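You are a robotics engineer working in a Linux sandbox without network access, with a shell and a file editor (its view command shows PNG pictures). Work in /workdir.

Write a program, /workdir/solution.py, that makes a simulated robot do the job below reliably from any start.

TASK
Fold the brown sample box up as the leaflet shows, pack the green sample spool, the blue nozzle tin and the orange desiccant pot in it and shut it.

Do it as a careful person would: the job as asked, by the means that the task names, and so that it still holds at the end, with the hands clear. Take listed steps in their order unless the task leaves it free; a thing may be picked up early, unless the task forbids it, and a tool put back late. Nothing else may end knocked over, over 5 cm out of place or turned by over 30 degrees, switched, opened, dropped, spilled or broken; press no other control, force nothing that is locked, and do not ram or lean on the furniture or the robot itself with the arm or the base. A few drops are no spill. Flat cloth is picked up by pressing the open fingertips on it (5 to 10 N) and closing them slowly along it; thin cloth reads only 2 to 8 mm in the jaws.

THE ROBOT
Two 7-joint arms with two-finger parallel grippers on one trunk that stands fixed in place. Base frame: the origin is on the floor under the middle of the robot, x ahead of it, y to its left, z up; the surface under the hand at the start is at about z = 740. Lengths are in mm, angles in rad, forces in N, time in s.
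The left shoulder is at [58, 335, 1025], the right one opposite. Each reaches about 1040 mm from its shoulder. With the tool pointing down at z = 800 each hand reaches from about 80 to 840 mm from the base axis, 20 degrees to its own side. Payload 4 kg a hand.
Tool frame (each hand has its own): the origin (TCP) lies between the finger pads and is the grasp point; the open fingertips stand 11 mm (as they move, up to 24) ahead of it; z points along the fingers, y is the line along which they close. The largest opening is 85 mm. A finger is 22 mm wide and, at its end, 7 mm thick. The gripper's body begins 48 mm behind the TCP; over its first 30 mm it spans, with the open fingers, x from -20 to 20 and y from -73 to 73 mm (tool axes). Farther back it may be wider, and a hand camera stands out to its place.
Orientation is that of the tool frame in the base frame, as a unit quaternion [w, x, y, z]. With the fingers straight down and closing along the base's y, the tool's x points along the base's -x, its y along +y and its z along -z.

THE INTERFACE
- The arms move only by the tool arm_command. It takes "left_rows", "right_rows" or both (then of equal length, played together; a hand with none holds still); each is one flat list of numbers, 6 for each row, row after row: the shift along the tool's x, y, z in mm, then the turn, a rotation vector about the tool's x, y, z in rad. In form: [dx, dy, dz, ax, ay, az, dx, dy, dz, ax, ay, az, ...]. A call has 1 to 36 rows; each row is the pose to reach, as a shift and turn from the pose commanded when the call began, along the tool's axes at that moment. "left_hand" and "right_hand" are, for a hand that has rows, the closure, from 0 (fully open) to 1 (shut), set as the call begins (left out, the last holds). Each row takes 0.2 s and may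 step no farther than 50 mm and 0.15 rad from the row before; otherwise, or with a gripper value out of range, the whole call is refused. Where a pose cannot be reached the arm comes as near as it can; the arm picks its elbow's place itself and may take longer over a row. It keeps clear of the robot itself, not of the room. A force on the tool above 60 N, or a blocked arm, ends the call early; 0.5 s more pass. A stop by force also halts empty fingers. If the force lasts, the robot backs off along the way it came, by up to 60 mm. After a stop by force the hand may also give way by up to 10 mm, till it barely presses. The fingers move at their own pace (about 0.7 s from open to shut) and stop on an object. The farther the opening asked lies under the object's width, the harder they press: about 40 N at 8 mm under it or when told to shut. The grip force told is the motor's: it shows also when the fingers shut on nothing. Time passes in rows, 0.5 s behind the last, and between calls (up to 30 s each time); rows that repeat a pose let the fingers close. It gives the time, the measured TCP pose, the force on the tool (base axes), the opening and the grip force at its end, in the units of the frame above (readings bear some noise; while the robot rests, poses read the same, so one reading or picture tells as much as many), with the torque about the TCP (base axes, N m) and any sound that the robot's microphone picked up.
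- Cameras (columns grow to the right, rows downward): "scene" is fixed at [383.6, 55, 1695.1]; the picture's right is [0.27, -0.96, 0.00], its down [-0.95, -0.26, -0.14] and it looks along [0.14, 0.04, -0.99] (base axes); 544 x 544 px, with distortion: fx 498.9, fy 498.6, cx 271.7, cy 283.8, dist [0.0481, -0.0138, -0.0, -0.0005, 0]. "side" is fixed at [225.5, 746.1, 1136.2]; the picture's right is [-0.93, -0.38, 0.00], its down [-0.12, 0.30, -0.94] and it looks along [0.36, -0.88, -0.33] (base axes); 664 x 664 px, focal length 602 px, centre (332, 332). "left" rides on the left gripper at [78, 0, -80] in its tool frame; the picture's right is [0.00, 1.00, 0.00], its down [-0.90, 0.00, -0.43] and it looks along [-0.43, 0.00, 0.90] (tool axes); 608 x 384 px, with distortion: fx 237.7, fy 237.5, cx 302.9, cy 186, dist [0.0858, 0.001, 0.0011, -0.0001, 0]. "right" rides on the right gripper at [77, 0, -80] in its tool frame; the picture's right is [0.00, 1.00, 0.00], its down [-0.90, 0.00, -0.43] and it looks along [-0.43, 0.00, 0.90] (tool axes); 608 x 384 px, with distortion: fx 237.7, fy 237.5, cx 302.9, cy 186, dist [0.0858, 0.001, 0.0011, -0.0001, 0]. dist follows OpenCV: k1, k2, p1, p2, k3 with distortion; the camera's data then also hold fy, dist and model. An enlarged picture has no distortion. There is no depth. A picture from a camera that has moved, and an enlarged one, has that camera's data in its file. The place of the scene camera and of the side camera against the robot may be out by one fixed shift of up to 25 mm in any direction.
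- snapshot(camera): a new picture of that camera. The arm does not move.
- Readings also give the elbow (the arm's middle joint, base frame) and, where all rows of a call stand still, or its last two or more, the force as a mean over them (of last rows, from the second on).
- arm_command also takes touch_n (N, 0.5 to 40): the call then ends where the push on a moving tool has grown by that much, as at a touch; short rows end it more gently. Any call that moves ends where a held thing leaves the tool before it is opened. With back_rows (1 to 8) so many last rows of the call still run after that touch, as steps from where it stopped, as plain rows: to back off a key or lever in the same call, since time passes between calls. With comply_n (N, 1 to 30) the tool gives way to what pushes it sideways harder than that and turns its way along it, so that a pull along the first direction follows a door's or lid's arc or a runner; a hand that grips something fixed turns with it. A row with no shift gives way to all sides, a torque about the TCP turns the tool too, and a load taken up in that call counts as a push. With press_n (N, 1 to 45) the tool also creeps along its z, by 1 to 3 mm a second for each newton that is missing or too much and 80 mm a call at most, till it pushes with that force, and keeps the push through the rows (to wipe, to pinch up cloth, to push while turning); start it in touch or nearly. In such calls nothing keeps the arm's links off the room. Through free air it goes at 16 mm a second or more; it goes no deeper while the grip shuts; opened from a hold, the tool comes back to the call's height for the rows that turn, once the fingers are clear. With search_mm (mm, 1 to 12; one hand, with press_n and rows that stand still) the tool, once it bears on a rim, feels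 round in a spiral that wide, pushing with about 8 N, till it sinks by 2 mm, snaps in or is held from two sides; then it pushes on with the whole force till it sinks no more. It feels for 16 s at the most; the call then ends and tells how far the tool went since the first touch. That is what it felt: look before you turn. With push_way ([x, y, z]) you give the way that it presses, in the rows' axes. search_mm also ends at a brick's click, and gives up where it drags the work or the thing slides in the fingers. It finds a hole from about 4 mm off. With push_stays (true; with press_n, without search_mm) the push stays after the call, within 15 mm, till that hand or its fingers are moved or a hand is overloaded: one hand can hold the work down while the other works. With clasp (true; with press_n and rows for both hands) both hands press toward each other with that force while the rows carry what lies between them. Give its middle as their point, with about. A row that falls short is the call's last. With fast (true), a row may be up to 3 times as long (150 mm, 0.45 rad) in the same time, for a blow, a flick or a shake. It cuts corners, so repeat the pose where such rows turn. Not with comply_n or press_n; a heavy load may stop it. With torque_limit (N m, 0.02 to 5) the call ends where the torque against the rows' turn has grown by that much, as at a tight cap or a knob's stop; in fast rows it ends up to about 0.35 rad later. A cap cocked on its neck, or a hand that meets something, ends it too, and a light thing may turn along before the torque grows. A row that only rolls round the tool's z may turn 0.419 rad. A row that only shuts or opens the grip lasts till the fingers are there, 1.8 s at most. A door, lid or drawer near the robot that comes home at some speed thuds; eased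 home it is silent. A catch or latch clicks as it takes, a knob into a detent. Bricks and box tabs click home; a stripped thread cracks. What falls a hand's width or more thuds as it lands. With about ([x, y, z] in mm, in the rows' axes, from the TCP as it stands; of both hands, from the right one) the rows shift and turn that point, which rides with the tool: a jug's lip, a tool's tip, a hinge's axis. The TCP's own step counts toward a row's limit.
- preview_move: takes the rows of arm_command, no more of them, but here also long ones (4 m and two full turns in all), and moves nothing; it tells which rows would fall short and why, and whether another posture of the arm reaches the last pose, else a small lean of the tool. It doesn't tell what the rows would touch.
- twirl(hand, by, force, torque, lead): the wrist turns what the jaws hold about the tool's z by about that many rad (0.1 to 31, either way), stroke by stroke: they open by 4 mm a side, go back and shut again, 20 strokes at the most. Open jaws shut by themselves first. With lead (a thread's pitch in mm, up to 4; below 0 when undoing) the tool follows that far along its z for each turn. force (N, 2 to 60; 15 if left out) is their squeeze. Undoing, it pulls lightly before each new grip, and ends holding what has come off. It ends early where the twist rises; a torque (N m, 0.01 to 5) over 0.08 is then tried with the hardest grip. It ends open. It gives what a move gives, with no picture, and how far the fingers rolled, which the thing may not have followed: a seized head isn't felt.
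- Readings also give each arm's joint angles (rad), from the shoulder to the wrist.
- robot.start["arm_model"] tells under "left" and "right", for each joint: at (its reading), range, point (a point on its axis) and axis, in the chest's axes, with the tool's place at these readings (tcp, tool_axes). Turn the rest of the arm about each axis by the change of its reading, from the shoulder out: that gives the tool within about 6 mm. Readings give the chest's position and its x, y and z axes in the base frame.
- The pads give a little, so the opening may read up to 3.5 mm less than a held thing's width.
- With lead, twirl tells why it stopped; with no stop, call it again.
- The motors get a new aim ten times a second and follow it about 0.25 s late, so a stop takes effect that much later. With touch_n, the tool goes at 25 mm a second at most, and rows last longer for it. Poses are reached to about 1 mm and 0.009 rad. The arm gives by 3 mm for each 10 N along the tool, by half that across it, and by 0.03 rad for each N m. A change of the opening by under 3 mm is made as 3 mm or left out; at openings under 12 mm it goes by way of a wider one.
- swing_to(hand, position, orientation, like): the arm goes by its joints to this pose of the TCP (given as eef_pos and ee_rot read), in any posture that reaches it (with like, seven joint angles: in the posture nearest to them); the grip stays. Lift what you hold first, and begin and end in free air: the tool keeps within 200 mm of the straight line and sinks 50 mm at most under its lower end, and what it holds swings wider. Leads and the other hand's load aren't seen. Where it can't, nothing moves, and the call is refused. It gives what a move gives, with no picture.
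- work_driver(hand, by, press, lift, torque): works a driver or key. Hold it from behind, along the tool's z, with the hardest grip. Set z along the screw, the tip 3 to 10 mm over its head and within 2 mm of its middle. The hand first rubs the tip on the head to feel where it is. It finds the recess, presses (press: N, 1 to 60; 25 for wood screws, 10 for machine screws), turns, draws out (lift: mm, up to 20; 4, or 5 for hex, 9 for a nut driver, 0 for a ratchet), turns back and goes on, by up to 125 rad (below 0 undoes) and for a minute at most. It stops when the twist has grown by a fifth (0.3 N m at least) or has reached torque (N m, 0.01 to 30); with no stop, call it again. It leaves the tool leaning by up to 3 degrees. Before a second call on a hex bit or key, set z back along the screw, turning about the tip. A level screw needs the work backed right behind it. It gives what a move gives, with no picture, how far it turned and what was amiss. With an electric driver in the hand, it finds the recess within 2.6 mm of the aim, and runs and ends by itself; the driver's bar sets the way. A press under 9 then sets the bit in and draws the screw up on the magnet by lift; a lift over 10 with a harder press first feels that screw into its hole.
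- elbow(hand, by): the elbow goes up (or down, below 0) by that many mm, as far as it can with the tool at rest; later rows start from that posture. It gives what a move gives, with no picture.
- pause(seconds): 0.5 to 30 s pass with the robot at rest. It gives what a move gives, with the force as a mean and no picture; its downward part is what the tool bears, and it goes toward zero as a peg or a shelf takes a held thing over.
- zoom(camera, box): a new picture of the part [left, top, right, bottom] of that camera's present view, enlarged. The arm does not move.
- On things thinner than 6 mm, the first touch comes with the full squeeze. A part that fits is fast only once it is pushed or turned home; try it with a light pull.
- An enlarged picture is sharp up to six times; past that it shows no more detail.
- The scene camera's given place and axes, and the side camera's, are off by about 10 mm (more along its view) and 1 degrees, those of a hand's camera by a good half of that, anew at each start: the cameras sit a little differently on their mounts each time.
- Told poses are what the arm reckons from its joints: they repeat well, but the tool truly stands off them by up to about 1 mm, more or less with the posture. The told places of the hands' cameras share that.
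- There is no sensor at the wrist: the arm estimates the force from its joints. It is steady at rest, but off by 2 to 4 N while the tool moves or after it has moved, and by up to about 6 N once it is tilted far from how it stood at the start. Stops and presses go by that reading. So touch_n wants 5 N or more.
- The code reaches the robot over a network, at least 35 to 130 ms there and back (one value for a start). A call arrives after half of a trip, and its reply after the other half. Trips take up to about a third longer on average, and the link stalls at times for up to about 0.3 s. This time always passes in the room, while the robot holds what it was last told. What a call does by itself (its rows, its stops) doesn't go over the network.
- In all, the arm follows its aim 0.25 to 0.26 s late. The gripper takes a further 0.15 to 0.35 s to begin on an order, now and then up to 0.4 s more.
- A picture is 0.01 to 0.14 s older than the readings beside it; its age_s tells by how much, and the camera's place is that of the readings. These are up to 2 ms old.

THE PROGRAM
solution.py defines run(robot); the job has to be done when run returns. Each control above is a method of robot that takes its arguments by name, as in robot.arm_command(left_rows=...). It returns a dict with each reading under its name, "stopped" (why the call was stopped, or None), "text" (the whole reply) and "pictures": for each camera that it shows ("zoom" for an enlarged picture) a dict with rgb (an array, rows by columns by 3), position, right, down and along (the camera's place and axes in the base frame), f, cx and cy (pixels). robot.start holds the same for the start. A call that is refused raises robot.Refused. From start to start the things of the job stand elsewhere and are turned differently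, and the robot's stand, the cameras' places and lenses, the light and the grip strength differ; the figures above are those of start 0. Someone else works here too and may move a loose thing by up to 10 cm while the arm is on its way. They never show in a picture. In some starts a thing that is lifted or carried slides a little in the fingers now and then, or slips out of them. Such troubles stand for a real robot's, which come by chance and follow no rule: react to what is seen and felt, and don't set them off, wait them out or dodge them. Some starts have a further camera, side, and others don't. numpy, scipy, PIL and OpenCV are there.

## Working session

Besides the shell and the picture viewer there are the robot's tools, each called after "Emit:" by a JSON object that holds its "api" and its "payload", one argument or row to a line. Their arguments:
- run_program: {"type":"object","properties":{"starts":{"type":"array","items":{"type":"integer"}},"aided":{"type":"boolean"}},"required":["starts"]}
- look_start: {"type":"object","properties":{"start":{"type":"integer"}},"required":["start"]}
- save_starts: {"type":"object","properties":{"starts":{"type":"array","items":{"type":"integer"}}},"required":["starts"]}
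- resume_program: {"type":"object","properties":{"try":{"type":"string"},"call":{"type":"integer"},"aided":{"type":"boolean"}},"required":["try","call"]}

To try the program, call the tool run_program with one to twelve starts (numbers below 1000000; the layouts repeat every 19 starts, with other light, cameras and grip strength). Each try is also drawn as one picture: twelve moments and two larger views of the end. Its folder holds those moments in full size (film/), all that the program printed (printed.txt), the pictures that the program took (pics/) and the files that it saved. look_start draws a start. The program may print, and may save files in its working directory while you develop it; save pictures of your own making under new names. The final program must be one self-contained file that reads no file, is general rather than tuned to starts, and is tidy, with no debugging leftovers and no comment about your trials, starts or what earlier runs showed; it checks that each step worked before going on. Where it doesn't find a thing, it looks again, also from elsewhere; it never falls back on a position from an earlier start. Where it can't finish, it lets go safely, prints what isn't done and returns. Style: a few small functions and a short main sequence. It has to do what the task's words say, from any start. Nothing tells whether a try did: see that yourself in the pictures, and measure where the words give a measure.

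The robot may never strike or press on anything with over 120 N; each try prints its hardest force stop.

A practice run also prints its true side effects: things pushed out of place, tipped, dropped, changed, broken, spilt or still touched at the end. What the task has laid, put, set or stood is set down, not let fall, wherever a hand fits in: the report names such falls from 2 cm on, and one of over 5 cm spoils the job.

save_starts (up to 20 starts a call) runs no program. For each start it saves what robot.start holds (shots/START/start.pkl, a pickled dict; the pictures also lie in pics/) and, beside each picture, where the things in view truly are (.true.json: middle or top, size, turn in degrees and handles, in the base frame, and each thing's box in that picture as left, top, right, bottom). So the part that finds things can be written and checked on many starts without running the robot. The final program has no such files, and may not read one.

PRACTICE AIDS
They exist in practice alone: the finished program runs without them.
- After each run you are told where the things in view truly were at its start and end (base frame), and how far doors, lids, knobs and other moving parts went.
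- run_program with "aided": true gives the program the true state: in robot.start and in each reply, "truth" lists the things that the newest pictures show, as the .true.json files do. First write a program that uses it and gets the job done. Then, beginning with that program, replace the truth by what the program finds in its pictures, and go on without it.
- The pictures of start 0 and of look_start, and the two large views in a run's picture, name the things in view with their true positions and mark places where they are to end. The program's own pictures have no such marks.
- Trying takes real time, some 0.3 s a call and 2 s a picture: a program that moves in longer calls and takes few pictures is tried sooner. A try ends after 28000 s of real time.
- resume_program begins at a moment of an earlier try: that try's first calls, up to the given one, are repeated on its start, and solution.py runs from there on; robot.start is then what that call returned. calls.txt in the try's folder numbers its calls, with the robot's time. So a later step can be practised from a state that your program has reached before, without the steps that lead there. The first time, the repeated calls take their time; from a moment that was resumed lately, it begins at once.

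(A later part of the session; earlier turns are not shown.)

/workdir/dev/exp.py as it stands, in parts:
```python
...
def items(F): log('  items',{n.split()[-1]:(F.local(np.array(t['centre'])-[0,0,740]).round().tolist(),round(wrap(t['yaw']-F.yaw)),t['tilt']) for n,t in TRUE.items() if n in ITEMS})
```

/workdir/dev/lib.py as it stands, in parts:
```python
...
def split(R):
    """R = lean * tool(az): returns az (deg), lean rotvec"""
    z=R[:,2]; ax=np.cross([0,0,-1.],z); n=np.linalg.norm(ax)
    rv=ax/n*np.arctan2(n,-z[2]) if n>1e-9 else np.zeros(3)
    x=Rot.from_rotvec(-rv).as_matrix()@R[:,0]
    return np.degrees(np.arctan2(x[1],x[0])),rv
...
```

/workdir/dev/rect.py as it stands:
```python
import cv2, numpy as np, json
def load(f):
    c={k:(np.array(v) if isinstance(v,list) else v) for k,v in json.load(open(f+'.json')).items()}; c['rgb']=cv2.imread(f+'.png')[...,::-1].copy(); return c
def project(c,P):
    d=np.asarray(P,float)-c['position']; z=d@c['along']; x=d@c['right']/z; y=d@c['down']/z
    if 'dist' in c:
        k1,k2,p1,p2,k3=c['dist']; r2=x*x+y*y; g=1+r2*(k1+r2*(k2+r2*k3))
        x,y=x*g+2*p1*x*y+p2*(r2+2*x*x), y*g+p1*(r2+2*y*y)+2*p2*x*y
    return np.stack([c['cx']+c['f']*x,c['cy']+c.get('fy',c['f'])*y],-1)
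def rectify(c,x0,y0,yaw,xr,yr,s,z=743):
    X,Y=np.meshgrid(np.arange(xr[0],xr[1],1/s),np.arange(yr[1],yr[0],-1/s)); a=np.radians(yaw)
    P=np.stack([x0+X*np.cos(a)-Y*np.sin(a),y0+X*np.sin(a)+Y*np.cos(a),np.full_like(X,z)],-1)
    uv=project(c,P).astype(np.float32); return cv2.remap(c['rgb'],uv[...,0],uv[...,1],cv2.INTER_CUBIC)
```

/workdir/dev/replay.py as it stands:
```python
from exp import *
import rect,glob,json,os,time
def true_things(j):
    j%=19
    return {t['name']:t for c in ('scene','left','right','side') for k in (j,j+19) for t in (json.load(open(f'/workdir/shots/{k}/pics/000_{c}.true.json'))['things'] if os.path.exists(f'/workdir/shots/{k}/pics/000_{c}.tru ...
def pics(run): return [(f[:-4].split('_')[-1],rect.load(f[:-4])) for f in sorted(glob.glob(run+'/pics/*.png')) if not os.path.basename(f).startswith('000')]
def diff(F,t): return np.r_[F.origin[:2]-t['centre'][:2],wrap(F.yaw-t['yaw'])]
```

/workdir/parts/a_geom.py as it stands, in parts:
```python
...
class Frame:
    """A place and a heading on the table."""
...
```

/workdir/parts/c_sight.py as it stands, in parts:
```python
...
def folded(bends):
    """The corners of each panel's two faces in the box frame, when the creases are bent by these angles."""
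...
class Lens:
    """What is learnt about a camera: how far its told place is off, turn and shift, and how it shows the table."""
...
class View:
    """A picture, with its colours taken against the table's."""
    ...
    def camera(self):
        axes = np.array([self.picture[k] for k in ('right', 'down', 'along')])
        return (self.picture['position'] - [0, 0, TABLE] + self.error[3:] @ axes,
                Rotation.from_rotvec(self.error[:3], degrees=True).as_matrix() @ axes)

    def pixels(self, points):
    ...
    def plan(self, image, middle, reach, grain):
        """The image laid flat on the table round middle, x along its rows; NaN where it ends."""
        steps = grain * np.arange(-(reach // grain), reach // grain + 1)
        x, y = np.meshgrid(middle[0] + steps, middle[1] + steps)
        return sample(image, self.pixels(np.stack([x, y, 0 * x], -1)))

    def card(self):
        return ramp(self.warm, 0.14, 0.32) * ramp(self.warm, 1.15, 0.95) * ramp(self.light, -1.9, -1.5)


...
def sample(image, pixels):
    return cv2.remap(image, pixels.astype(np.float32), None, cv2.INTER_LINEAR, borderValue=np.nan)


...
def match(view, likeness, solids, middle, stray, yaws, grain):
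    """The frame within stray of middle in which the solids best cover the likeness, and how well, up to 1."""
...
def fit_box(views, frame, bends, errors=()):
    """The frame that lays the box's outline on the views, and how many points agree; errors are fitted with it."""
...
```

Emit:
{"api": "run_program", "payload": {
  "starts": [22,23,27,32,35],
  "aided": true
}}

```text
start 22: the program ran to its end; ended at 34 s after 20 calls; force stops 0; side effects: none; picture: runs/064_start22/film.png
truly, at the start (base frame, mm): brown sample box middle [520.0, 38.0, 741.0], turned -109.0 degrees; green sample spool middle [582.0, 217.0, 752.0], turned 147.0 degrees; brown sample box inside top [521.0, 38.0, 743.0], turned -109.0 degrees; blue nozzle tin middle [568.0, -202.0, 750.0], turned -158.0 degrees; orange desiccant pot middle [705.0, -194.0, 754.0], turned 147.0 degrees; brown sample box left front ear middle [469.0, 174.0, 741.0], turned to -0.0 degrees (shut 90.0, open 0.0); brown sample box left side middle [556.0, 145.0, 741.0], turned to 0.0 degrees (shut 90.0, open 0.0); brown sample box front wall middle [435.0, 67.0, 741.0], turned to -0.0 degrees (shut 90.0, open 0.0); brown sample box wall top middle [412.0, 75.0, 741.0], turned to -0.0 degrees (shut 90.0, open 0.0); brown sample box inner wall middle [390.0, 83.0, 741.0], turned to -0.0 degrees (shut 90.0, open 0.0); brown sample box left back ear middle [640.0, 116.0, 741.0], turned to 0.0 degrees (shut 90.0, open 0.0); brown sample box back wall middle [605.0, 9.0, 741.0], turned to -0.0 degrees (shut 90.0, open 0.0); brown sample box right side middle [484.0, -68.0, 741.0], turned to 0.0 degrees (shut 90.0, open 0.0); brown sample box right front ear middle [397.0, -38.0, 741.0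], turned to -0.0 degrees (shut 90.0, open 0.0); brown sample box left lid wing middle [720.0, 78.0, 741.0], turned to 0.0 degrees (shut 90.0, open 0.0); brown sample box right back ear middle [568.0, -96.0, 741.0], turned to 0.0 degrees (shut 90.0, open 0.0)
truly, at the end (base frame, mm): brown sample box middle [520.0, 38.0, 741.0], turned -109.0 degrees; green sample spool middle [582.0, 217.0, 752.0], turned 147.0 degrees; brown sample box inside top [521.0, 38.0, 743.0], turned -109.0 degrees; blue nozzle tin middle [568.0, -202.0, 750.0], turned -158.0 degrees; orange desiccant pot middle [705.0, -194.0, 754.0], turned 147.0 degrees; brown sample box left front ear middle [469.0, 174.0, 741.0], turned to -0.0 degrees (shut 90.0, open 0.0); brown sample box inner wall middle [390.0, 83.0, 741.0], turned to -0.0 degrees (shut 90.0, open 0.0); brown sample box left side middle [556.0, 145.0, 741.0], turned to 0.0 degrees (shut 90.0, open 0.0); yellow cloth middle [663.0, 529.0, 758.0], its own corners [[591.0, 599.0, 743.0], [661.0, 522.0, 743.0], [788.0, 484.0, 743.0], [594.0, 516.0, 743.0]], 25% lying open; brown sample box wall top middle [412.0, 75.0, 741.0], turned to -0.0 degrees (shut 90.0, open 0.0); brown sample box front wall middle [435.0, 67.0, 741.0], turned to -0.0 degrees (shut 90.0, open 0.0); brown sample box right side middle [484.0, -68.0, 741.0], turned to 0.0 degrees (shut 90.0, open 0.0); brown sample box right front ear middle [397.0, -38.0, 741.0], turned to -0.0 degrees (shut 90.0, open 0.0); brown sample box right back ear middle [568.0, -96.0, 741.0], turned to 0.0 degrees (shut 90.0, open 0.0); planet carrier middle [719.0, -546.0, 758.0], turned -81.0 degrees; brown sample box left back ear middle [640.0, 116.0, 741.0], turned to 0.0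 degrees (shut 90.0, open 0.0)
truly, parts that move: brown sample box left front ear turns from 90 (shut) to 0 (open) degrees: -0 at the start, -0 to -0 on the way, -0 at the end; brown sample box left side turns from 90 (shut) to 0 (open) degrees: 0 at the start, 0 to 0 on the way, 0 at the end; brown sample box front wall turns from 90 (shut) to 0 (open) degrees: -0 at the start, -0 to -0 on the way, -0 at the end; brown sample box wall top turns from 90 (shut) to 0 (open) degrees: -0 at the start, -0 to -0 on the way, -0 at the end; brown sample box inner wall turns from 90 (shut) to 0 (open) degrees: -0 at the start, -0 to -0 on the way, -0 at the end; brown sample box left back ear turns from 90 (shut) to 0 (open) degrees: 0 at the start, 0 to 0 on the way, 0 at the end; brown sample box back wall turns from 90 (shut) to 0 (open) degrees: -0 at the start, -0 to -0 on the way, -0 at the end; brown sample box right side turns from 90 (shut) to 0 (open) degrees: 0 at the start, 0 to 0 on the way, 0 at the end

start 23: the program ran to its end; ended at 35 s after 20 calls; force stops 0; side effects: none; picture: runs/064_start23/film.png
truly, at the start (base frame, mm): brown sample box middle [580.0, -11.0, 741.0], turned -98.0 degrees; green sample spool middle [624.0, 188.0, 752.0], turned 19.0 degrees; brown sample box inside top [581.0, -12.0, 743.0], turned -98.0 degrees; blue nozzle tin middle [556.0, -253.0, 750.0], turned -55.0 degrees; orange desiccant pot middle [781.0, -208.0, 754.0], turned -114.0 degrees; brown sample box left front ear middle [506.0, 113.0, 741.0], turned to -0.0 degrees (shut 90.0, open 0.0); brown sample box left side middle [596.0, 100.0, 741.0], turned to 0.0 degrees (shut 90.0, open 0.0); brown sample box front wall middle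 [491.0, 2.0, 741.0], turned to -0.0 degrees (shut 90.0, open 0.0); brown sample box wall top middle [467.0, 5.0, 741.0], turned to -0.0 degrees (shut 90.0, open 0.0); brown sample box inner wall middle [444.0, 9.0, 741.0], turned to -0.0 degrees (shut 90.0, open 0.0); brown sample box left back ear middle [684.0, 86.0, 741.0], turned to 0.0 degrees (shut 90.0, open 0.0); brown sample box right side middle [563.0, -122.0, 741.0], turned to 0.0 degrees (shut 90.0, open 0.0); brown sample box right back ear middle [651.0, -135.0, 741.0], turned to 0.0 degrees (shut 90.0, open 0.0); brown sample box right front ear middle [473.0, -109.0, 741.0], turned to -0.0 degrees (shut 90.0, open 0.0); brown sample box back wall middle [669.0, -24.0, 741.0], turned to -0.0 degrees (shut 90.0, open 0.0); brown sample box right lid wing middle [740.0, -138.0, 741.0], turned to 0.0 degrees (shut 90.0, open 0.0)
truly, at the end (base frame, mm): brown sample box middle [580.0, -11.0, 741.0], turned -98.0 degrees; green sample spool middle [624.0, 188.0, 752.0], turned 19.0 degrees; brown sample box inside top [581.0, -12.0, 743.0], turned -98.0 degrees; blue nozzle tin middle [556.0, -253.0, 750.0], turned -55.0 degrees; orange desiccant pot middle [781.0, -208.0, 754.0], turned -114.0 degrees; brown sample box right front ear middle [473.0, -109.0, 741.0], turned to -0.0 degrees (shut 90.0, open 0.0); brown sample box left front ear middle [506.0, 113.0, 741.0], turned to -0.0 degrees (shut 90.0, open 0.0); brown sample box right side middle [563.0, -122.0, 741.0], turned to 0.0 degrees (shut 90.0, open 0.0); yellow cloth middle [713.0, 479.0, 758.0], its own corners [[641.0, 550.0, 743.0], [711.0, 472.0, 743.0], [838.0, 435.0, 743.0], [644.0, 466.0, 743.0]], 25% lying open; brown sample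 box left side middle [596.0, 100.0, 741.0], turned to 0.0 degrees (shut 90.0, open 0.0); brown sample box right back ear middle [651.0, -135.0, 741.0], turned to 0.0 degrees (shut 90.0, open 0.0); brown sample box inner wall middle [444.0, 9.0, 741.0], turned to -0.0 degrees (shut 90.0, open 0.0)
truly, parts that move: brown sample box left front ear turns from 90 (shut) to 0 (open) degrees: -0 at the start, -0 to -0 on the way, -0 at the end; brown sample box left side turns from 90 (shut) to 0 (open) degrees: 0 at the start, 0 to 0 on the way, 0 at the end; brown sample box front wall turns from 90 (shut) to 0 (open) degrees: -0 at the start, -0 to -0 on the way, -0 at the end; brown sample box wall top turns from 90 (shut) to 0 (open) degrees: -0 at the start, -0 to -0 on the way, -0 at the end; brown sample box inner wall turns from 90 (shut) to 0 (open) degrees: -0 at the start, -0 to -0 on the way, -0 at the end; brown sample box left back ear turns from 90 (shut) to 0 (open) degrees: 0 at the start, 0 to 0 on the way, 0 at the end; brown sample box right side turns from 90 (shut) to 0 (open) degrees: 0 at the start, 0 to 0 on the way, 0 at the end; brown sample box right back ear turns from 90 (shut) to 0 (open) degrees: 0 at the start, 0 to 0 on the way, 0 at the end

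start 27: the program ran to its end; ended at 36 s after 20 calls; force stops 0; side effects: none; picture: runs/064_start27/film.png
truly, at the start (base frame, mm): brown sample box middle [595.0, 10.0, 742.0], turned 0.0 degrees; green sample spool middle [362.0, 5.0, 752.0], turned 90.0 degrees; brown sample box inside top [595.0, 12.0, 743.0], turned 0.0 degrees; blue nozzle tin middle [411.0, -289.0, 750.0], turned -151.0 degrees; orange desiccant pot middle [367.0, -93.0, 754.0], turned 97.0 degrees; brown sample box left back ear middle [483.0, 99.0, 742.0], turned to 0.0 degrees (shut 90.0, open 0.0); brown sample box left side middle [483.0, 10.0, 742.0], turned to -0.0 degrees (shut 90.0, open 0.0); brown sample box inner wall middle [595.0, -127.0, 742.0], turned to 0.0 degrees (shut 90.0, open 0.0); brown sample box left front ear middle [483.0, -82.0, 742.0], turned to 0.0 degrees (shut 90.0, open 0.0); brown sample box left lid wing middle [493.0, 187.0, 743.0], turned to 0.0 degrees (shut 90.0, open 0.0); brown sample box wall top middle [595.0, -104.0, 742.0], turned to 0.0 degrees (shut 90.0, open 0.0); brown sample box back wall middle [595.0, 100.0, 742.0], turned to 0.5 degrees (shut 90.0, open 0.0); brown sample box front wall middle [595.0, -80.0, 742.0], turned to 0.0 degrees (shut 90.0, open 0.0); brown sample box lid middle [595.0, 184.0, 743.0], turned to 0.2 degrees (shut 90.0, open 0.0); brown sample box lid flap middle [595.0, 264.0, 744.0], turned to -0.0 degrees (shut 90.0, open 0.0); brown sample box right front ear middle [707.0, -82.0, 742.0], turned to 0.0 degrees (shut 90.0, open 0.0)
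truly, at the end (base frame, mm): brown sample box middle [595.0, 10.0, 742.0], turned 0.0 degrees; green sample spool middle [362.0, 5.0, 752.0], turned 90.0 degrees; brown sample box inside top [595.0, 12.0, 743.0], turned 0.0 degrees; blue nozzle tin middle [411.0, -289.0, 750.0], turned -151.0 degrees; orange desiccant pot middle [367.0, -93.0, 754.0], turned 97.0 degrees; yellow cloth middle [563.0, 429.0, 758.0], its own corners [[491.0, 500.0, 743.0], [561.0, 422.0, 743.0], [688.0, 384.0, 743.0], [494.0, 416.0, 743.0]], 25% lying open; brown sample box left lid wing middle [493.0, 187.0, 743.0], turned to 0.0 degrees (shut 90.0, open 0.0); brown sample box lid flap middle [595.0, 264.0, 744.0], turned to -0.0 degrees (shut 90.0, open 0.0); brown sample box lid middle [595.0, 184.0, 743.0], turned to 0.2 degrees (shut 90.0, open 0.0); brown sample box left back ear middle [483.0, 99.0, 742.0], turned to 0.0 degrees (shut 90.0, open 0.0); brown sample box left front ear middle [483.0, -82.0, 742.0], turned to 0.0 degrees (shut 90.0, open 0.0); planet carrier middle [619.0, -646.0, 758.0], turned -81.0 degrees; brown sample box inner wall middle [595.0, -127.0, 742.0], turned to 0.0 degrees (shut 90.0, open 0.0); brown sample box wall top middle [595.0, -104.0, 742.0], turned to 0.0 degrees (shut 90.0, open 0.0); brown sample box back wall middle [595.0, 100.0, 742.0], turned to 0.5 degrees (shut 90.0, open 0.0); brown sample box front wall middle [595.0, -80.0, 742.0], turned to 0.0 degrees (shut 90.0, open 0.0)
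truly, parts that move: brown sample box left back ear turns from 90 (shut) to 0 (open) degrees: 0 at the start, 0 to 0 on the way, 0 at the end; brown sample box left side turns from 90 (shut) to 0 (open) degrees: -0 at the start, -0 to -0 on the way, -0 at the end; brown sample box inner wall turns from 90 (shut) to 0 (open) degrees: 0 at the start, 0 to 0 on the way, 0 at the end; brown sample box left front ear turns from 90 (shut) to 0 (open) degrees: 0 at the start, 0 to 0 on the way, 0 at the end; brown sample box left lid wing turns from 90 (shut) to 0 (open) degrees: 0 at the start, 0 to 0 on the way, 0 at the end; brown sample box wall top turns from 90 (shut) to 0 (open) degrees: 0 at the start, 0 to 0 on the way, 0 at the end; brown sample box back wall turns from 90 (shut) to 0 (open) degrees: 0.5 at the start, 0.5 to 0.5 on the way, 0.5 at the end; brown sample box front wall turns from 90 (shut) to 0 (open) degrees: 0 at the start, 0 to 0 on the way, 0 at the end

start 32: the program ran to its end; ended at 34 s after 20 calls; force stops 0; side effects: none; picture: runs/064_start32/film.png
truly, at the start (base frame, mm): brown sample box middle [610.0, 81.0, 741.0], turned 90.0 degrees; green sample spool middle [614.0, 297.0, 752.0], turned -156.0 degrees; brown sample box inside top [609.0, 81.0, 743.0], turned 90.0 degrees; blue nozzle tin middle [452.0, -97.0, 750.0], turned -45.0 degrees; orange desiccant pot middle [634.0, -102.0, 754.0], turned 87.0 degrees; brown sample box right back ear middle [522.0, 193.0, 741.0], turned to 0.0 degrees (shut 90.0, open 0.0); brown sample box right lid wing middle [434.0, 184.0, 741.0], turned to 0.0 degrees (shut 90.0, open 0.0); brown sample box left back ear middle [521.0, -31.0, 741.0], turned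 to 0.0 degrees (shut 90.0, open 0.0); brown sample box right side middle [611.0, 193.0, 741.0], turned to 0.0 degrees (shut 90.0, open 0.0); brown sample box back wall middle [521.0, 81.0, 741.0], turned to -0.0 degrees (shut 90.0, open 0.0); brown sample box left lid wing middle [433.0, -21.0, 741.0], turned to 0.0 degrees (shut 90.0, open 0.0); brown sample box left side middle [610.0, -31.0, 741.0], turned to 0.0 degrees (shut 90.0, open 0.0); brown sample box lid middle [436.0, 82.0, 741.0], turned to -0.0 degrees (shut 90.0, open 0.0); brown sample box lid flap middle [356.0, 82.0, 741.0], turned to -0.0 degrees (shut 90.0, open 0.0); brown sample box right front ear middle [702.0, 192.0, 741.0], turned to -0.0 degrees (shut 90.0, open 0.0); brown sample box left front ear middle [701.0, -32.0, 741.0], turned to -0.0 degrees (shut 90.0, open 0.0)
truly, at the end (base frame, mm): brown sample box middle [610.0, 81.0, 741.0], turned 90.0 degrees; green sample spool middle [614.0, 297.0, 752.0], turned -156.0 degrees; brown sample box inside top [609.0, 81.0, 743.0], turned 90.0 degrees; blue nozzle tin middle [452.0, -97.0, 750.0], turned -45.0 degrees; orange desiccant pot middle [634.0, -102.0, 754.0], turned 87.0 degrees; brown sample box right lid wing middle [434.0, 184.0, 741.0], turned to 0.0 degrees (shut 90.0, open 0.0); brown sample box right back ear middle [522.0, 193.0, 741.0], turned to 0.0 degrees (shut 90.0, open 0.0); ring gear middle [629.0, -572.0, 754.0], turned -108.0 degrees; brown sample box lid flap middle [356.0, 82.0, 741.0], turned to -0.0 degrees (shut 90.0, open 0.0); planet carrier middle [669.0, -446.0, 758.0], turned -81.0 degrees; brown sample box lid middle [436.0, 82.0, 741.0], turned to -0.0 degrees (shut 90.0, open 0.0); brown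 sample box right side middle [611.0, 193.0, 741.0], turned to 0.0 degrees (shut 90.0, open 0.0); yellow cloth middle [612.0, 629.0, 758.0], its own corners [[541.0, 700.0, 743.0], [611.0, 622.0, 743.0], [737.0, 584.0, 743.0], [544.0, 616.0, 743.0]], 25% lying open; brown sample box back wall middle [521.0, 81.0, 741.0], turned to -0.0 degrees (shut 90.0, open 0.0); brown sample box left lid wing middle [433.0, -21.0, 741.0], turned to 0.0 degrees (shut 90.0, open 0.0)
truly, parts that move: brown sample box right back ear turns from 90 (shut) to 0 (open) degrees: 0 at the start, 0 to 0 on the way, 0 at the end; brown sample box right lid wing turns from 90 (shut) to 0 (open) degrees: 0 at the start, 0 to 0 on the way, 0 at the end; brown sample box left back ear turns from 90 (shut) to 0 (open) degrees: 0 at the start, 0 to 0 on the way, 0 at the end; brown sample box right side turns from 90 (shut) to 0 (open) degrees: 0 at the start, 0 to 0 on the way, 0 at the end; brown sample box back wall turns from 90 (shut) to 0 (open) degrees: -0 at the start, -0 to -0 on the way, -0 at the end; brown sample box left lid wing turns from 90 (shut) to 0 (open) degrees: 0 at the start, 0 to 0 on the way, 0 at the end; brown sample box left side turns from 90 (shut) to 0 (open) degrees: 0 at the start, 0 to 0 on the way, 0 at the end; brown sample box lid turns from 90 (shut) to 0 (open) degrees: -0 at the start, -0 to -0 on the way, -0 at the end

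start 35: the program ran to its end; ended at 33 s after 20 calls; force stops 0; side effects: none; picture: runs/064_start35/film.png
truly, at the start (base frame, mm): brown sample box middle [452.0, -24.0, 741.0], turned 71.0 degrees; green sample spool middle [558.0, 200.0, 752.0], turned -115.0 degrees; brown sample box inside top [450.0, -23.0, 743.0], turned 71.0 degrees; blue nozzle tin middle [317.0, -205.0, 750.0], turned -99.0 degrees; orange desiccant pot middle [594.0, -218.0, 754.0], turned -19.0 degrees; brown sample box right side middle [489.0, 82.0, 741.0], turned to 0.0 degrees (shut 90.0, open 0.0); brown sample box left front ear middle [501.0, -160.0, 741.0], turned to -0.0 degrees (shut 90.0, open 0.0); brown sample box right back ear middle [405.0, 111.0, 741.0], turned to 0.0 degrees (shut 90.0, open 0.0); brown sample box right front ear middle [575.0, 51.0, 741.0], turned to -0.0 degrees (shut 90.0, open 0.0); brown sample box left side middle [415.0, -130.0, 741.0], turned to 0.0 degrees (shut 90.0, open 0.0); brown sample box right lid wing middle [319.0, 132.0, 741.0], turned to 0.0 degrees (shut 90.0, open 0.0); brown sample box wall top middle [559.0, -62.0, 741.0], turned to -0.0 degrees (shut 90.0, open 0.0); brown sample box front wall middle [537.0, -54.0, 741.0], turned to -0.0 degrees (shut 90.0, open 0.0); brown sample box inner wall middle [581.0, -69.0, 741.0], turned to -0.0 degrees (shut 90.0, open 0.0); brown sample box back wall middle [367.0, 6.0, 741.0], turned to -0.0 degrees (shut 90.0, open 0.0); brown sample box left back ear middle [331.0, -100.0, 741.0], turned to 0.0 degrees (shut 90.0, open 0.0)
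truly, at the end (base frame, mm): brown sample box middle [452.0, -24.0, 741.0], turned 71.0 degrees; green sample spool middle [558.0, 200.0, 752.0], turned -115.0 degrees; brown sample box inside top [450.0, -23.0, 743.0], turned 71.0 degrees; blue nozzle tin middle [317.0, -205.0, 750.0], turned -99.0 degrees; orange desiccant pot middle [594.0, -218.0, 754.0], turned -19.0 degrees; yellow cloth middle [513.0, 529.0, 758.0], its own corners [[441.0, 599.0, 743.0], [511.0, 522.0, 743.0], [638.0, 484.0, 743.0], [444.0, 516.0, 743.0]], 25% lying open; planet carrier middle [569.0, -546.0, 758.0], turned -81.0 degrees; brown sample box right lid wing middle [319.0, 132.0, 741.0], turned to 0.0 degrees (shut 90.0, open 0.0); brown sample box left side middle [415.0, -130.0, 741.0], turned to 0.0 degrees (shut 90.0, open 0.0); brown sample box left front ear middle [501.0, -160.0, 741.0], turned to -0.0 degrees (shut 90.0, open 0.0); brown sample box right back ear middle [405.0, 111.0, 741.0], turned to 0.0 degrees (shut 90.0, open 0.0); brown sample box left back ear middle [331.0, -100.0, 741.0], turned to 0.0 degrees (shut 90.0, open 0.0); ring gear middle [529.0, -672.0, 754.0], turned -108.0 degrees; brown sample box right side middle [489.0, 82.0, 741.0], turned to 0.0 degrees (shut 90.0, open 0.0); brown sample box left lid wing middle [251.0, -61.0, 741.0], turned to 0.0 degrees (shut 90.0, open 0.0); brown sample box lid flap middle [212.0, 61.0, 741.0], turned to -0.0 degrees (shut 90.0, open 0.0)
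truly, parts that move: brown sample box right side turns from 90 (shut) to 0 (open) degrees: 0 at the start, 0 to 0 on the way, 0 at the end; brown sample box left front ear turns from 90 (shut) to 0 (open) degrees: -0 at the start, -0 to -0 on the way, -0 at the end; brown sample box right back ear turns from 90 (shut) to 0 (open) degrees: 0 at the start, 0 to 0 on the way, 0 at the end; brown sample box right front ear turns from 90 (shut) to 0 (open) degrees: -0 at the start, -0 to -0 on the way, -0 at the end; brown sample box left side turns from 90 (shut) to 0 (open) degrees: 0 at the start, 0 to 0 on the way, 0 at the end; brown sample box right lid wing turns from 90 (shut) to 0 (open) degrees: 0 at the start, 0 to 0 on the way, 0 at the end; brown sample box wall top turns from 90 (shut) to 0 (open) degrees: -0 at the start, -0 to -0 on the way, -0 at the end; brown sample box front wall turns from 90 (shut) to 0 (open) degrees: -0 at the start, -0 to -0 on the way, -0 at the end
```

```bash
cd /workdir && cat >> dev/replay.py <<'E'
def calibrated(run):
    L={c:Lens() for c in ('scene',*HANDS)}; L['zoom']=L['scene']
    P=pics(run)[:8]; P=P[:2]+[p for p in P[2:] if p[0] in HANDS]
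    V=[View(p,L[c]) for c,p in P]
    sol=[(c,1) for c in folded({}).values()]
    F,sc=match(V[0],V[0].card(),sol,np.array([520,0.]),300,range(-180,180,4),6)
    F,n0=fit_box([V[1]],F,{})
    G,s2=match(V[3],V[3].card(),sol,F.origin,60,F.yaw+np.arange(-3,4),4)
    L['scene'].error[3:]=V[0].camera()[1]@(G.origin-F.origin)
    H,n=fit_box(V[1:],G,{},[L[c].error for c in ('scene',*HANDS)])
    return L,V,H
E
cat > /tmp/t.py <<'E'
import sys; sys.path.insert(0,'/workdir/dev')
from replay import *
for run in sorted(glob.glob('/workdir/runs/06[3-9]*')):
    j=int(run.split('start')[1]); b=true_things(j)['brown sample box']; t=time.time()
    L,V,H=calibrated(run)
    print(j,diff(H,b),[int(fit_box([v],H,{})[1]) for v in V],*[L[c].error for c in ('scene',*HANDS)],f'{time.time()-t:.1f}')
    print('   ',*[diff(fit_box([v],H,{})[0],b) for v in V])
    pickle.dump(({c:(l.error,l.white) for c,l in L.items()},np.r_[H.origin[:2],H.yaw]),open(run+'/cal.pkl','wb'))
E
python /tmp/t.py
```

```text
19 [ 0.2 -0.7 -0.2] [232, 225, 193, 178, 210, 211] [-0.2  0.   0.7  4.4 -4.1  5.1] [ 0.1  0.7 -0.6  0.5  3.2  4.9] [-0.2 -0.   0.2 -4.5 -2.3  2.3] 1.7
    [-0.3 -0.1 -0.3] [ 0.1 -0.6 -0.2] [-0.9  1.2 -0.5] [-0.5  0.6 -0.5] [ 0.7 -1.9  0. ] [ 0.3 -1.1 -0.1]
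20 [-0.   0.6 -0.6] [266, 251, 248, 249, 176, 246] [-0.  -0.2 -0.3  4.3  2.7 -9.6] [-0.2  0.3 -0.4  1.9 -3.5 -3.5] [ 0.2 -0.3 -0.2 -4.7  4.7 -3. ] 1.6
    [-0.   1.5 -0.6] [-0.   0.6 -0.6] [ 0.1  0.5 -0.6] [ 0.1  0.3 -0.5] [-5.4  4.9 -0.6] [-0.4  0.8 -0.6]
21 [-0.6  0.6 -0.4] [242, 238, 165, 225, 171, 210] [ 0.4  0.3  0.2 -2.6 -0.5  1. ] [ -0.1   0.3  -0.3   2.4   0.3 -11.7] [ 0.5 -0.4 -0.2  0.5 -1.2  7.3] 2.6
    [-1.1  1.1 -0.4] [-0.6  0.6 -0.4] [-0.7 -0.1 -0.2] [-0.5 -0.5 -0.1] [-0.8  1.8 -0.6] [-0.2  1.8 -0.6]
22 [-0.6  0.3  0. ] [222, 212, 197, 158, 199, 109, 139, 204] [ 0.1 -0.2 -0.4  5.6 -0.4 -0.5] [ 0.1 -0.8 -0.1 -0.3  7.9 -7.1] [ 0.5  0.   0.4  2.3 -1.1  4.3] 1.6
    [-1.1  0.8  0.1] [-0.6  0.3  0.1] [-0.5  0.6 -0.1] [-0.8  0.1  0.1] [-0.7  0.3  0.1] [-0.7  0.3  0.1] [-0.1  0.5 -0.1] [-0.9 -0.6  0.3]
23 [-2.1 -0.2 -0.5] [196, 191, 110, 155, 244, 174, 230, 142] [ 0.2 -0.  -0.3  0.7 -1.2 -5.4] [ 0.4 -0.1 -0.7  2.8  0.6  0.5] [ 0.4 -0.5  0.5  0.4 -0.9 17.4] 1.7
    [-2.4 -1.  -0.1] [-2.2 -1.2 -0.2] [-3.2 -0.3 -0.4] [-1.8  0.3 -0.5] [-2.1 -0.1 -0.4] [-3.   0.  -0.4] [-1.8 -0.5 -0.5] [-2.  -0.5 -0.5]
27 [0.5 0.9 0.1] [202, 181, 202, 243, 173, 216, 239, 140] [-0.5  0.4  0.2 -5.6 -5.2 18. ] [ 0.7  0.5  0.1 -0.1  2.8 -1.7] [ 0.  -0.1  0.6 11.4 -0.6  7.7] 1.7
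    [0.9 1.6 0.1] [0.5 0.9 0.1] [0.4 0.5 0.2] [0.5 0.8 0.1] [-0.   0.7  0.4] [ 0.2  0.7 -0. ] [0.9 1.3 0. ] [1.2 1.2 0.3]
32 [-0.3  1.  -0.3] [239, 215, 189, 215, 152, 113, 129, 214] [-0.9  1.   0.4 -9.8 -3.6  1.5] [ 0.6 -0.4  0.3  3.9  0.4  0.7] [0.6 0.4 0.  2.8 1.7 6.2] 1.9
    [-0.6  1.6 -0.2] [-0.3  1.  -0.3] [-0.6  0.8 -0. ] [-0.3  0.9 -0. ] [-0.2  0.2 -0. ] [-1.1  1.  -0.5] [ 0.   1.8 -0.4] [-0.2  1.6 -0.5]
35 [-1.1 -0.2 -0.7] [199, 199, 171, 193, 126, 118, 141, 163] [-0.3  1.1  0.3 -7.1  0.1 17.9] [-0.  -0.2  0.5  1.2  5.6  7.8] [ 0.3 -0.3 -0.6  0.2 -6.8  6.5] 2.2
    [-1.   0.2 -0.6] [-1.1 -0.2 -0.7] [-1.2 -0.3 -0.7] [-1.2 -0.1 -0.6] [-1.4 -0.4 -0.5] [-1.6  0.1 -0.5] [-0.2  1.1 -0.7] [-0.5  1.1 -0.5]
```

```bash
cd /workdir && cat >> dev/replay.py <<'E'
def lenses(run):
    d,h=pickle.load(open(run+'/cal.pkl','rb')); L={c:Lens() for c in d}
    for c in d: L[c].error,L[c].white=d[c]
    return L,Frame(*h)
E
cat > /tmp/t.py <<'E'
import sys; sys.path.insert(0,'/workdir/dev')
from replay import *
out=[]
for run in sorted(glob.glob('/workdir/runs/06[3-9]*')):
    j=int(run.split('start')[1]); L,H=lenses(run); v=View(pics(run)[0][1],L['scene'])
    mid=np.array([560,0.])
    pl=lambda im:v.plan(im,mid,440,4)
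    w,g,l=pl(v.warm),pl(v.green),pl(v.light)
    grad=cv2.morphologyEx(v.light,cv2.MORPH_GRADIENT,np.ones((3,3)))
    ims=[np.dstack([pl(v.picture['rgb'][...,k].astype(np.float32)) for k in (2,1,0)]),np.dstack([128+w*400,128+g*400,200+l*150]),np.dstack([pl(grad)*1200]*3)]
    out.append(np.vstack([np.clip(np.nan_to_num(i),0,255).astype(np.uint8).transpose(1,0,2)[::-1,::-1] for i in ims]))
cv2.imwrite('/tmp/a.png',np.hstack(out))
E
python /tmp/t.py
```

```text
(no output)
```

View /tmp/a.png

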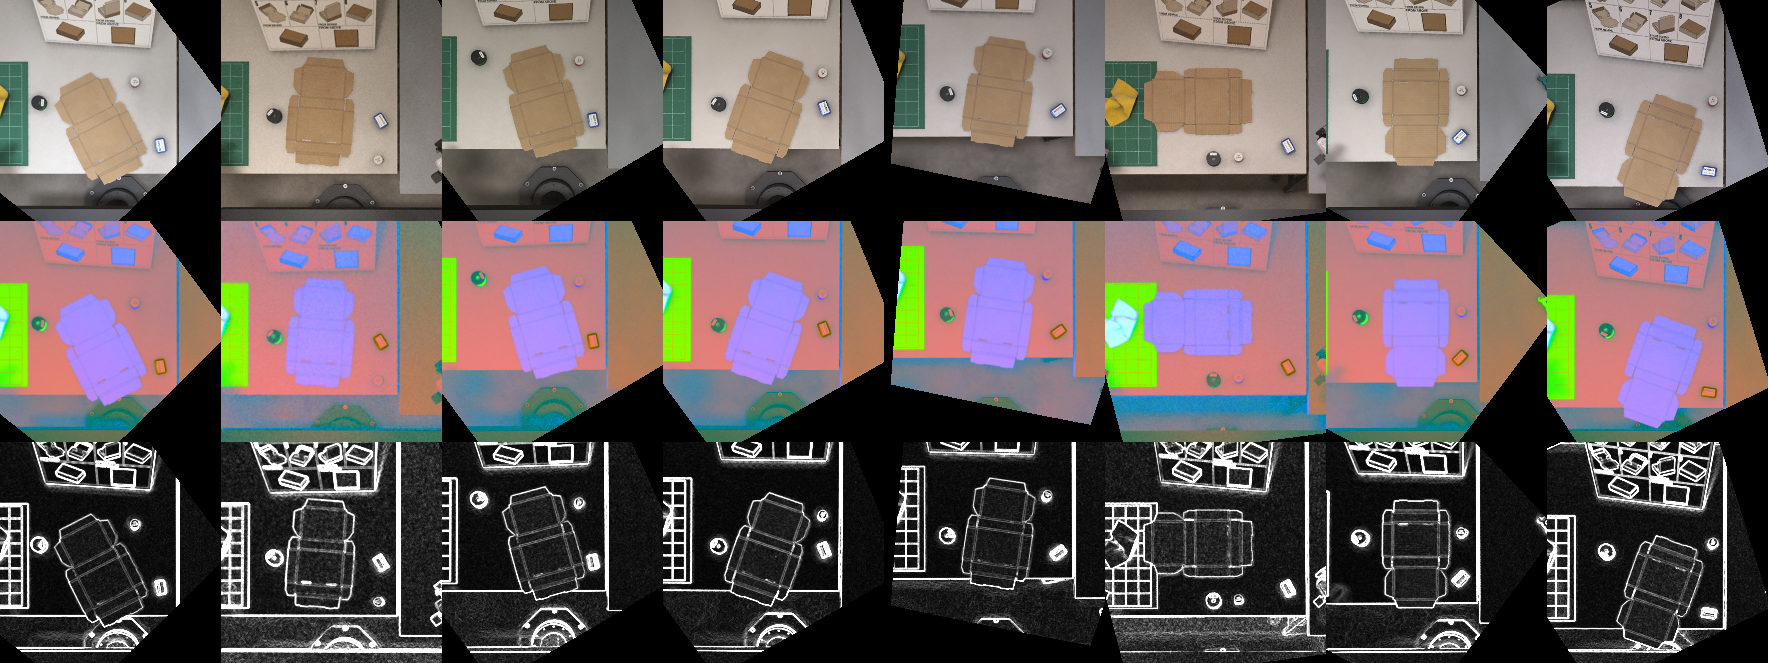

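```bash
cd /workdir && grep -il "fell\|slip\|dropped" runs/*/*.txt | head; cat > /tmp/t.py <<'E'
import sys; sys.path.insert(0,'/workdir/dev')
from replay import *
rows=[]
for name in ITEMS:
  r=[[],[]]
  for run in sorted(glob.glob('/workdir/runs/06[3-9]*')):
    j=int(run.split('start')[1]); L,H=lenses(run); t=true_things(j)[name]; p=np.array(t['centre'])-[0,0,740]
    best=None
    for k,(c,pic) in enumerate(pics(run)):
        v=View(pic,L[c]); u=v.pixels(p); d=np.linalg.norm(v.camera()[0]-p); s=45*pic['f']/d
        if k==0 or (s<u[0]<v.warm.shape[1]-s and s<u[1]<v.warm.shape[0]*(0.6 if c in HANDS else 1)-s and (best is None or s>best)):
            g=np.stack(np.meshgrid(np.linspace(-s,s,96),np.linspace(-s,s,96)),-1)+u
            im=np.hstack([np.dstack([sample(pic['rgb'][...,q].astype(np.float32),g) for q in (2,1,0)]),np.dstack([128+sample(v.warm,g)*100,128+sample(v.green,g)*200,220+sample(v.light,g)*100])])
            if k==0: r[0].append(im); r[1].append(im*0)
            else: best=s; r[1][-1]=im
  rows+=[np.hstack(x) for x in r]
cv2.imwrite('/tmp/a.png',np.clip(np.nan_to_num(np.vstack(rows)),0,255).astype(np.uint8))
E
python /tmp/t.py
```

```text
(no output)
```

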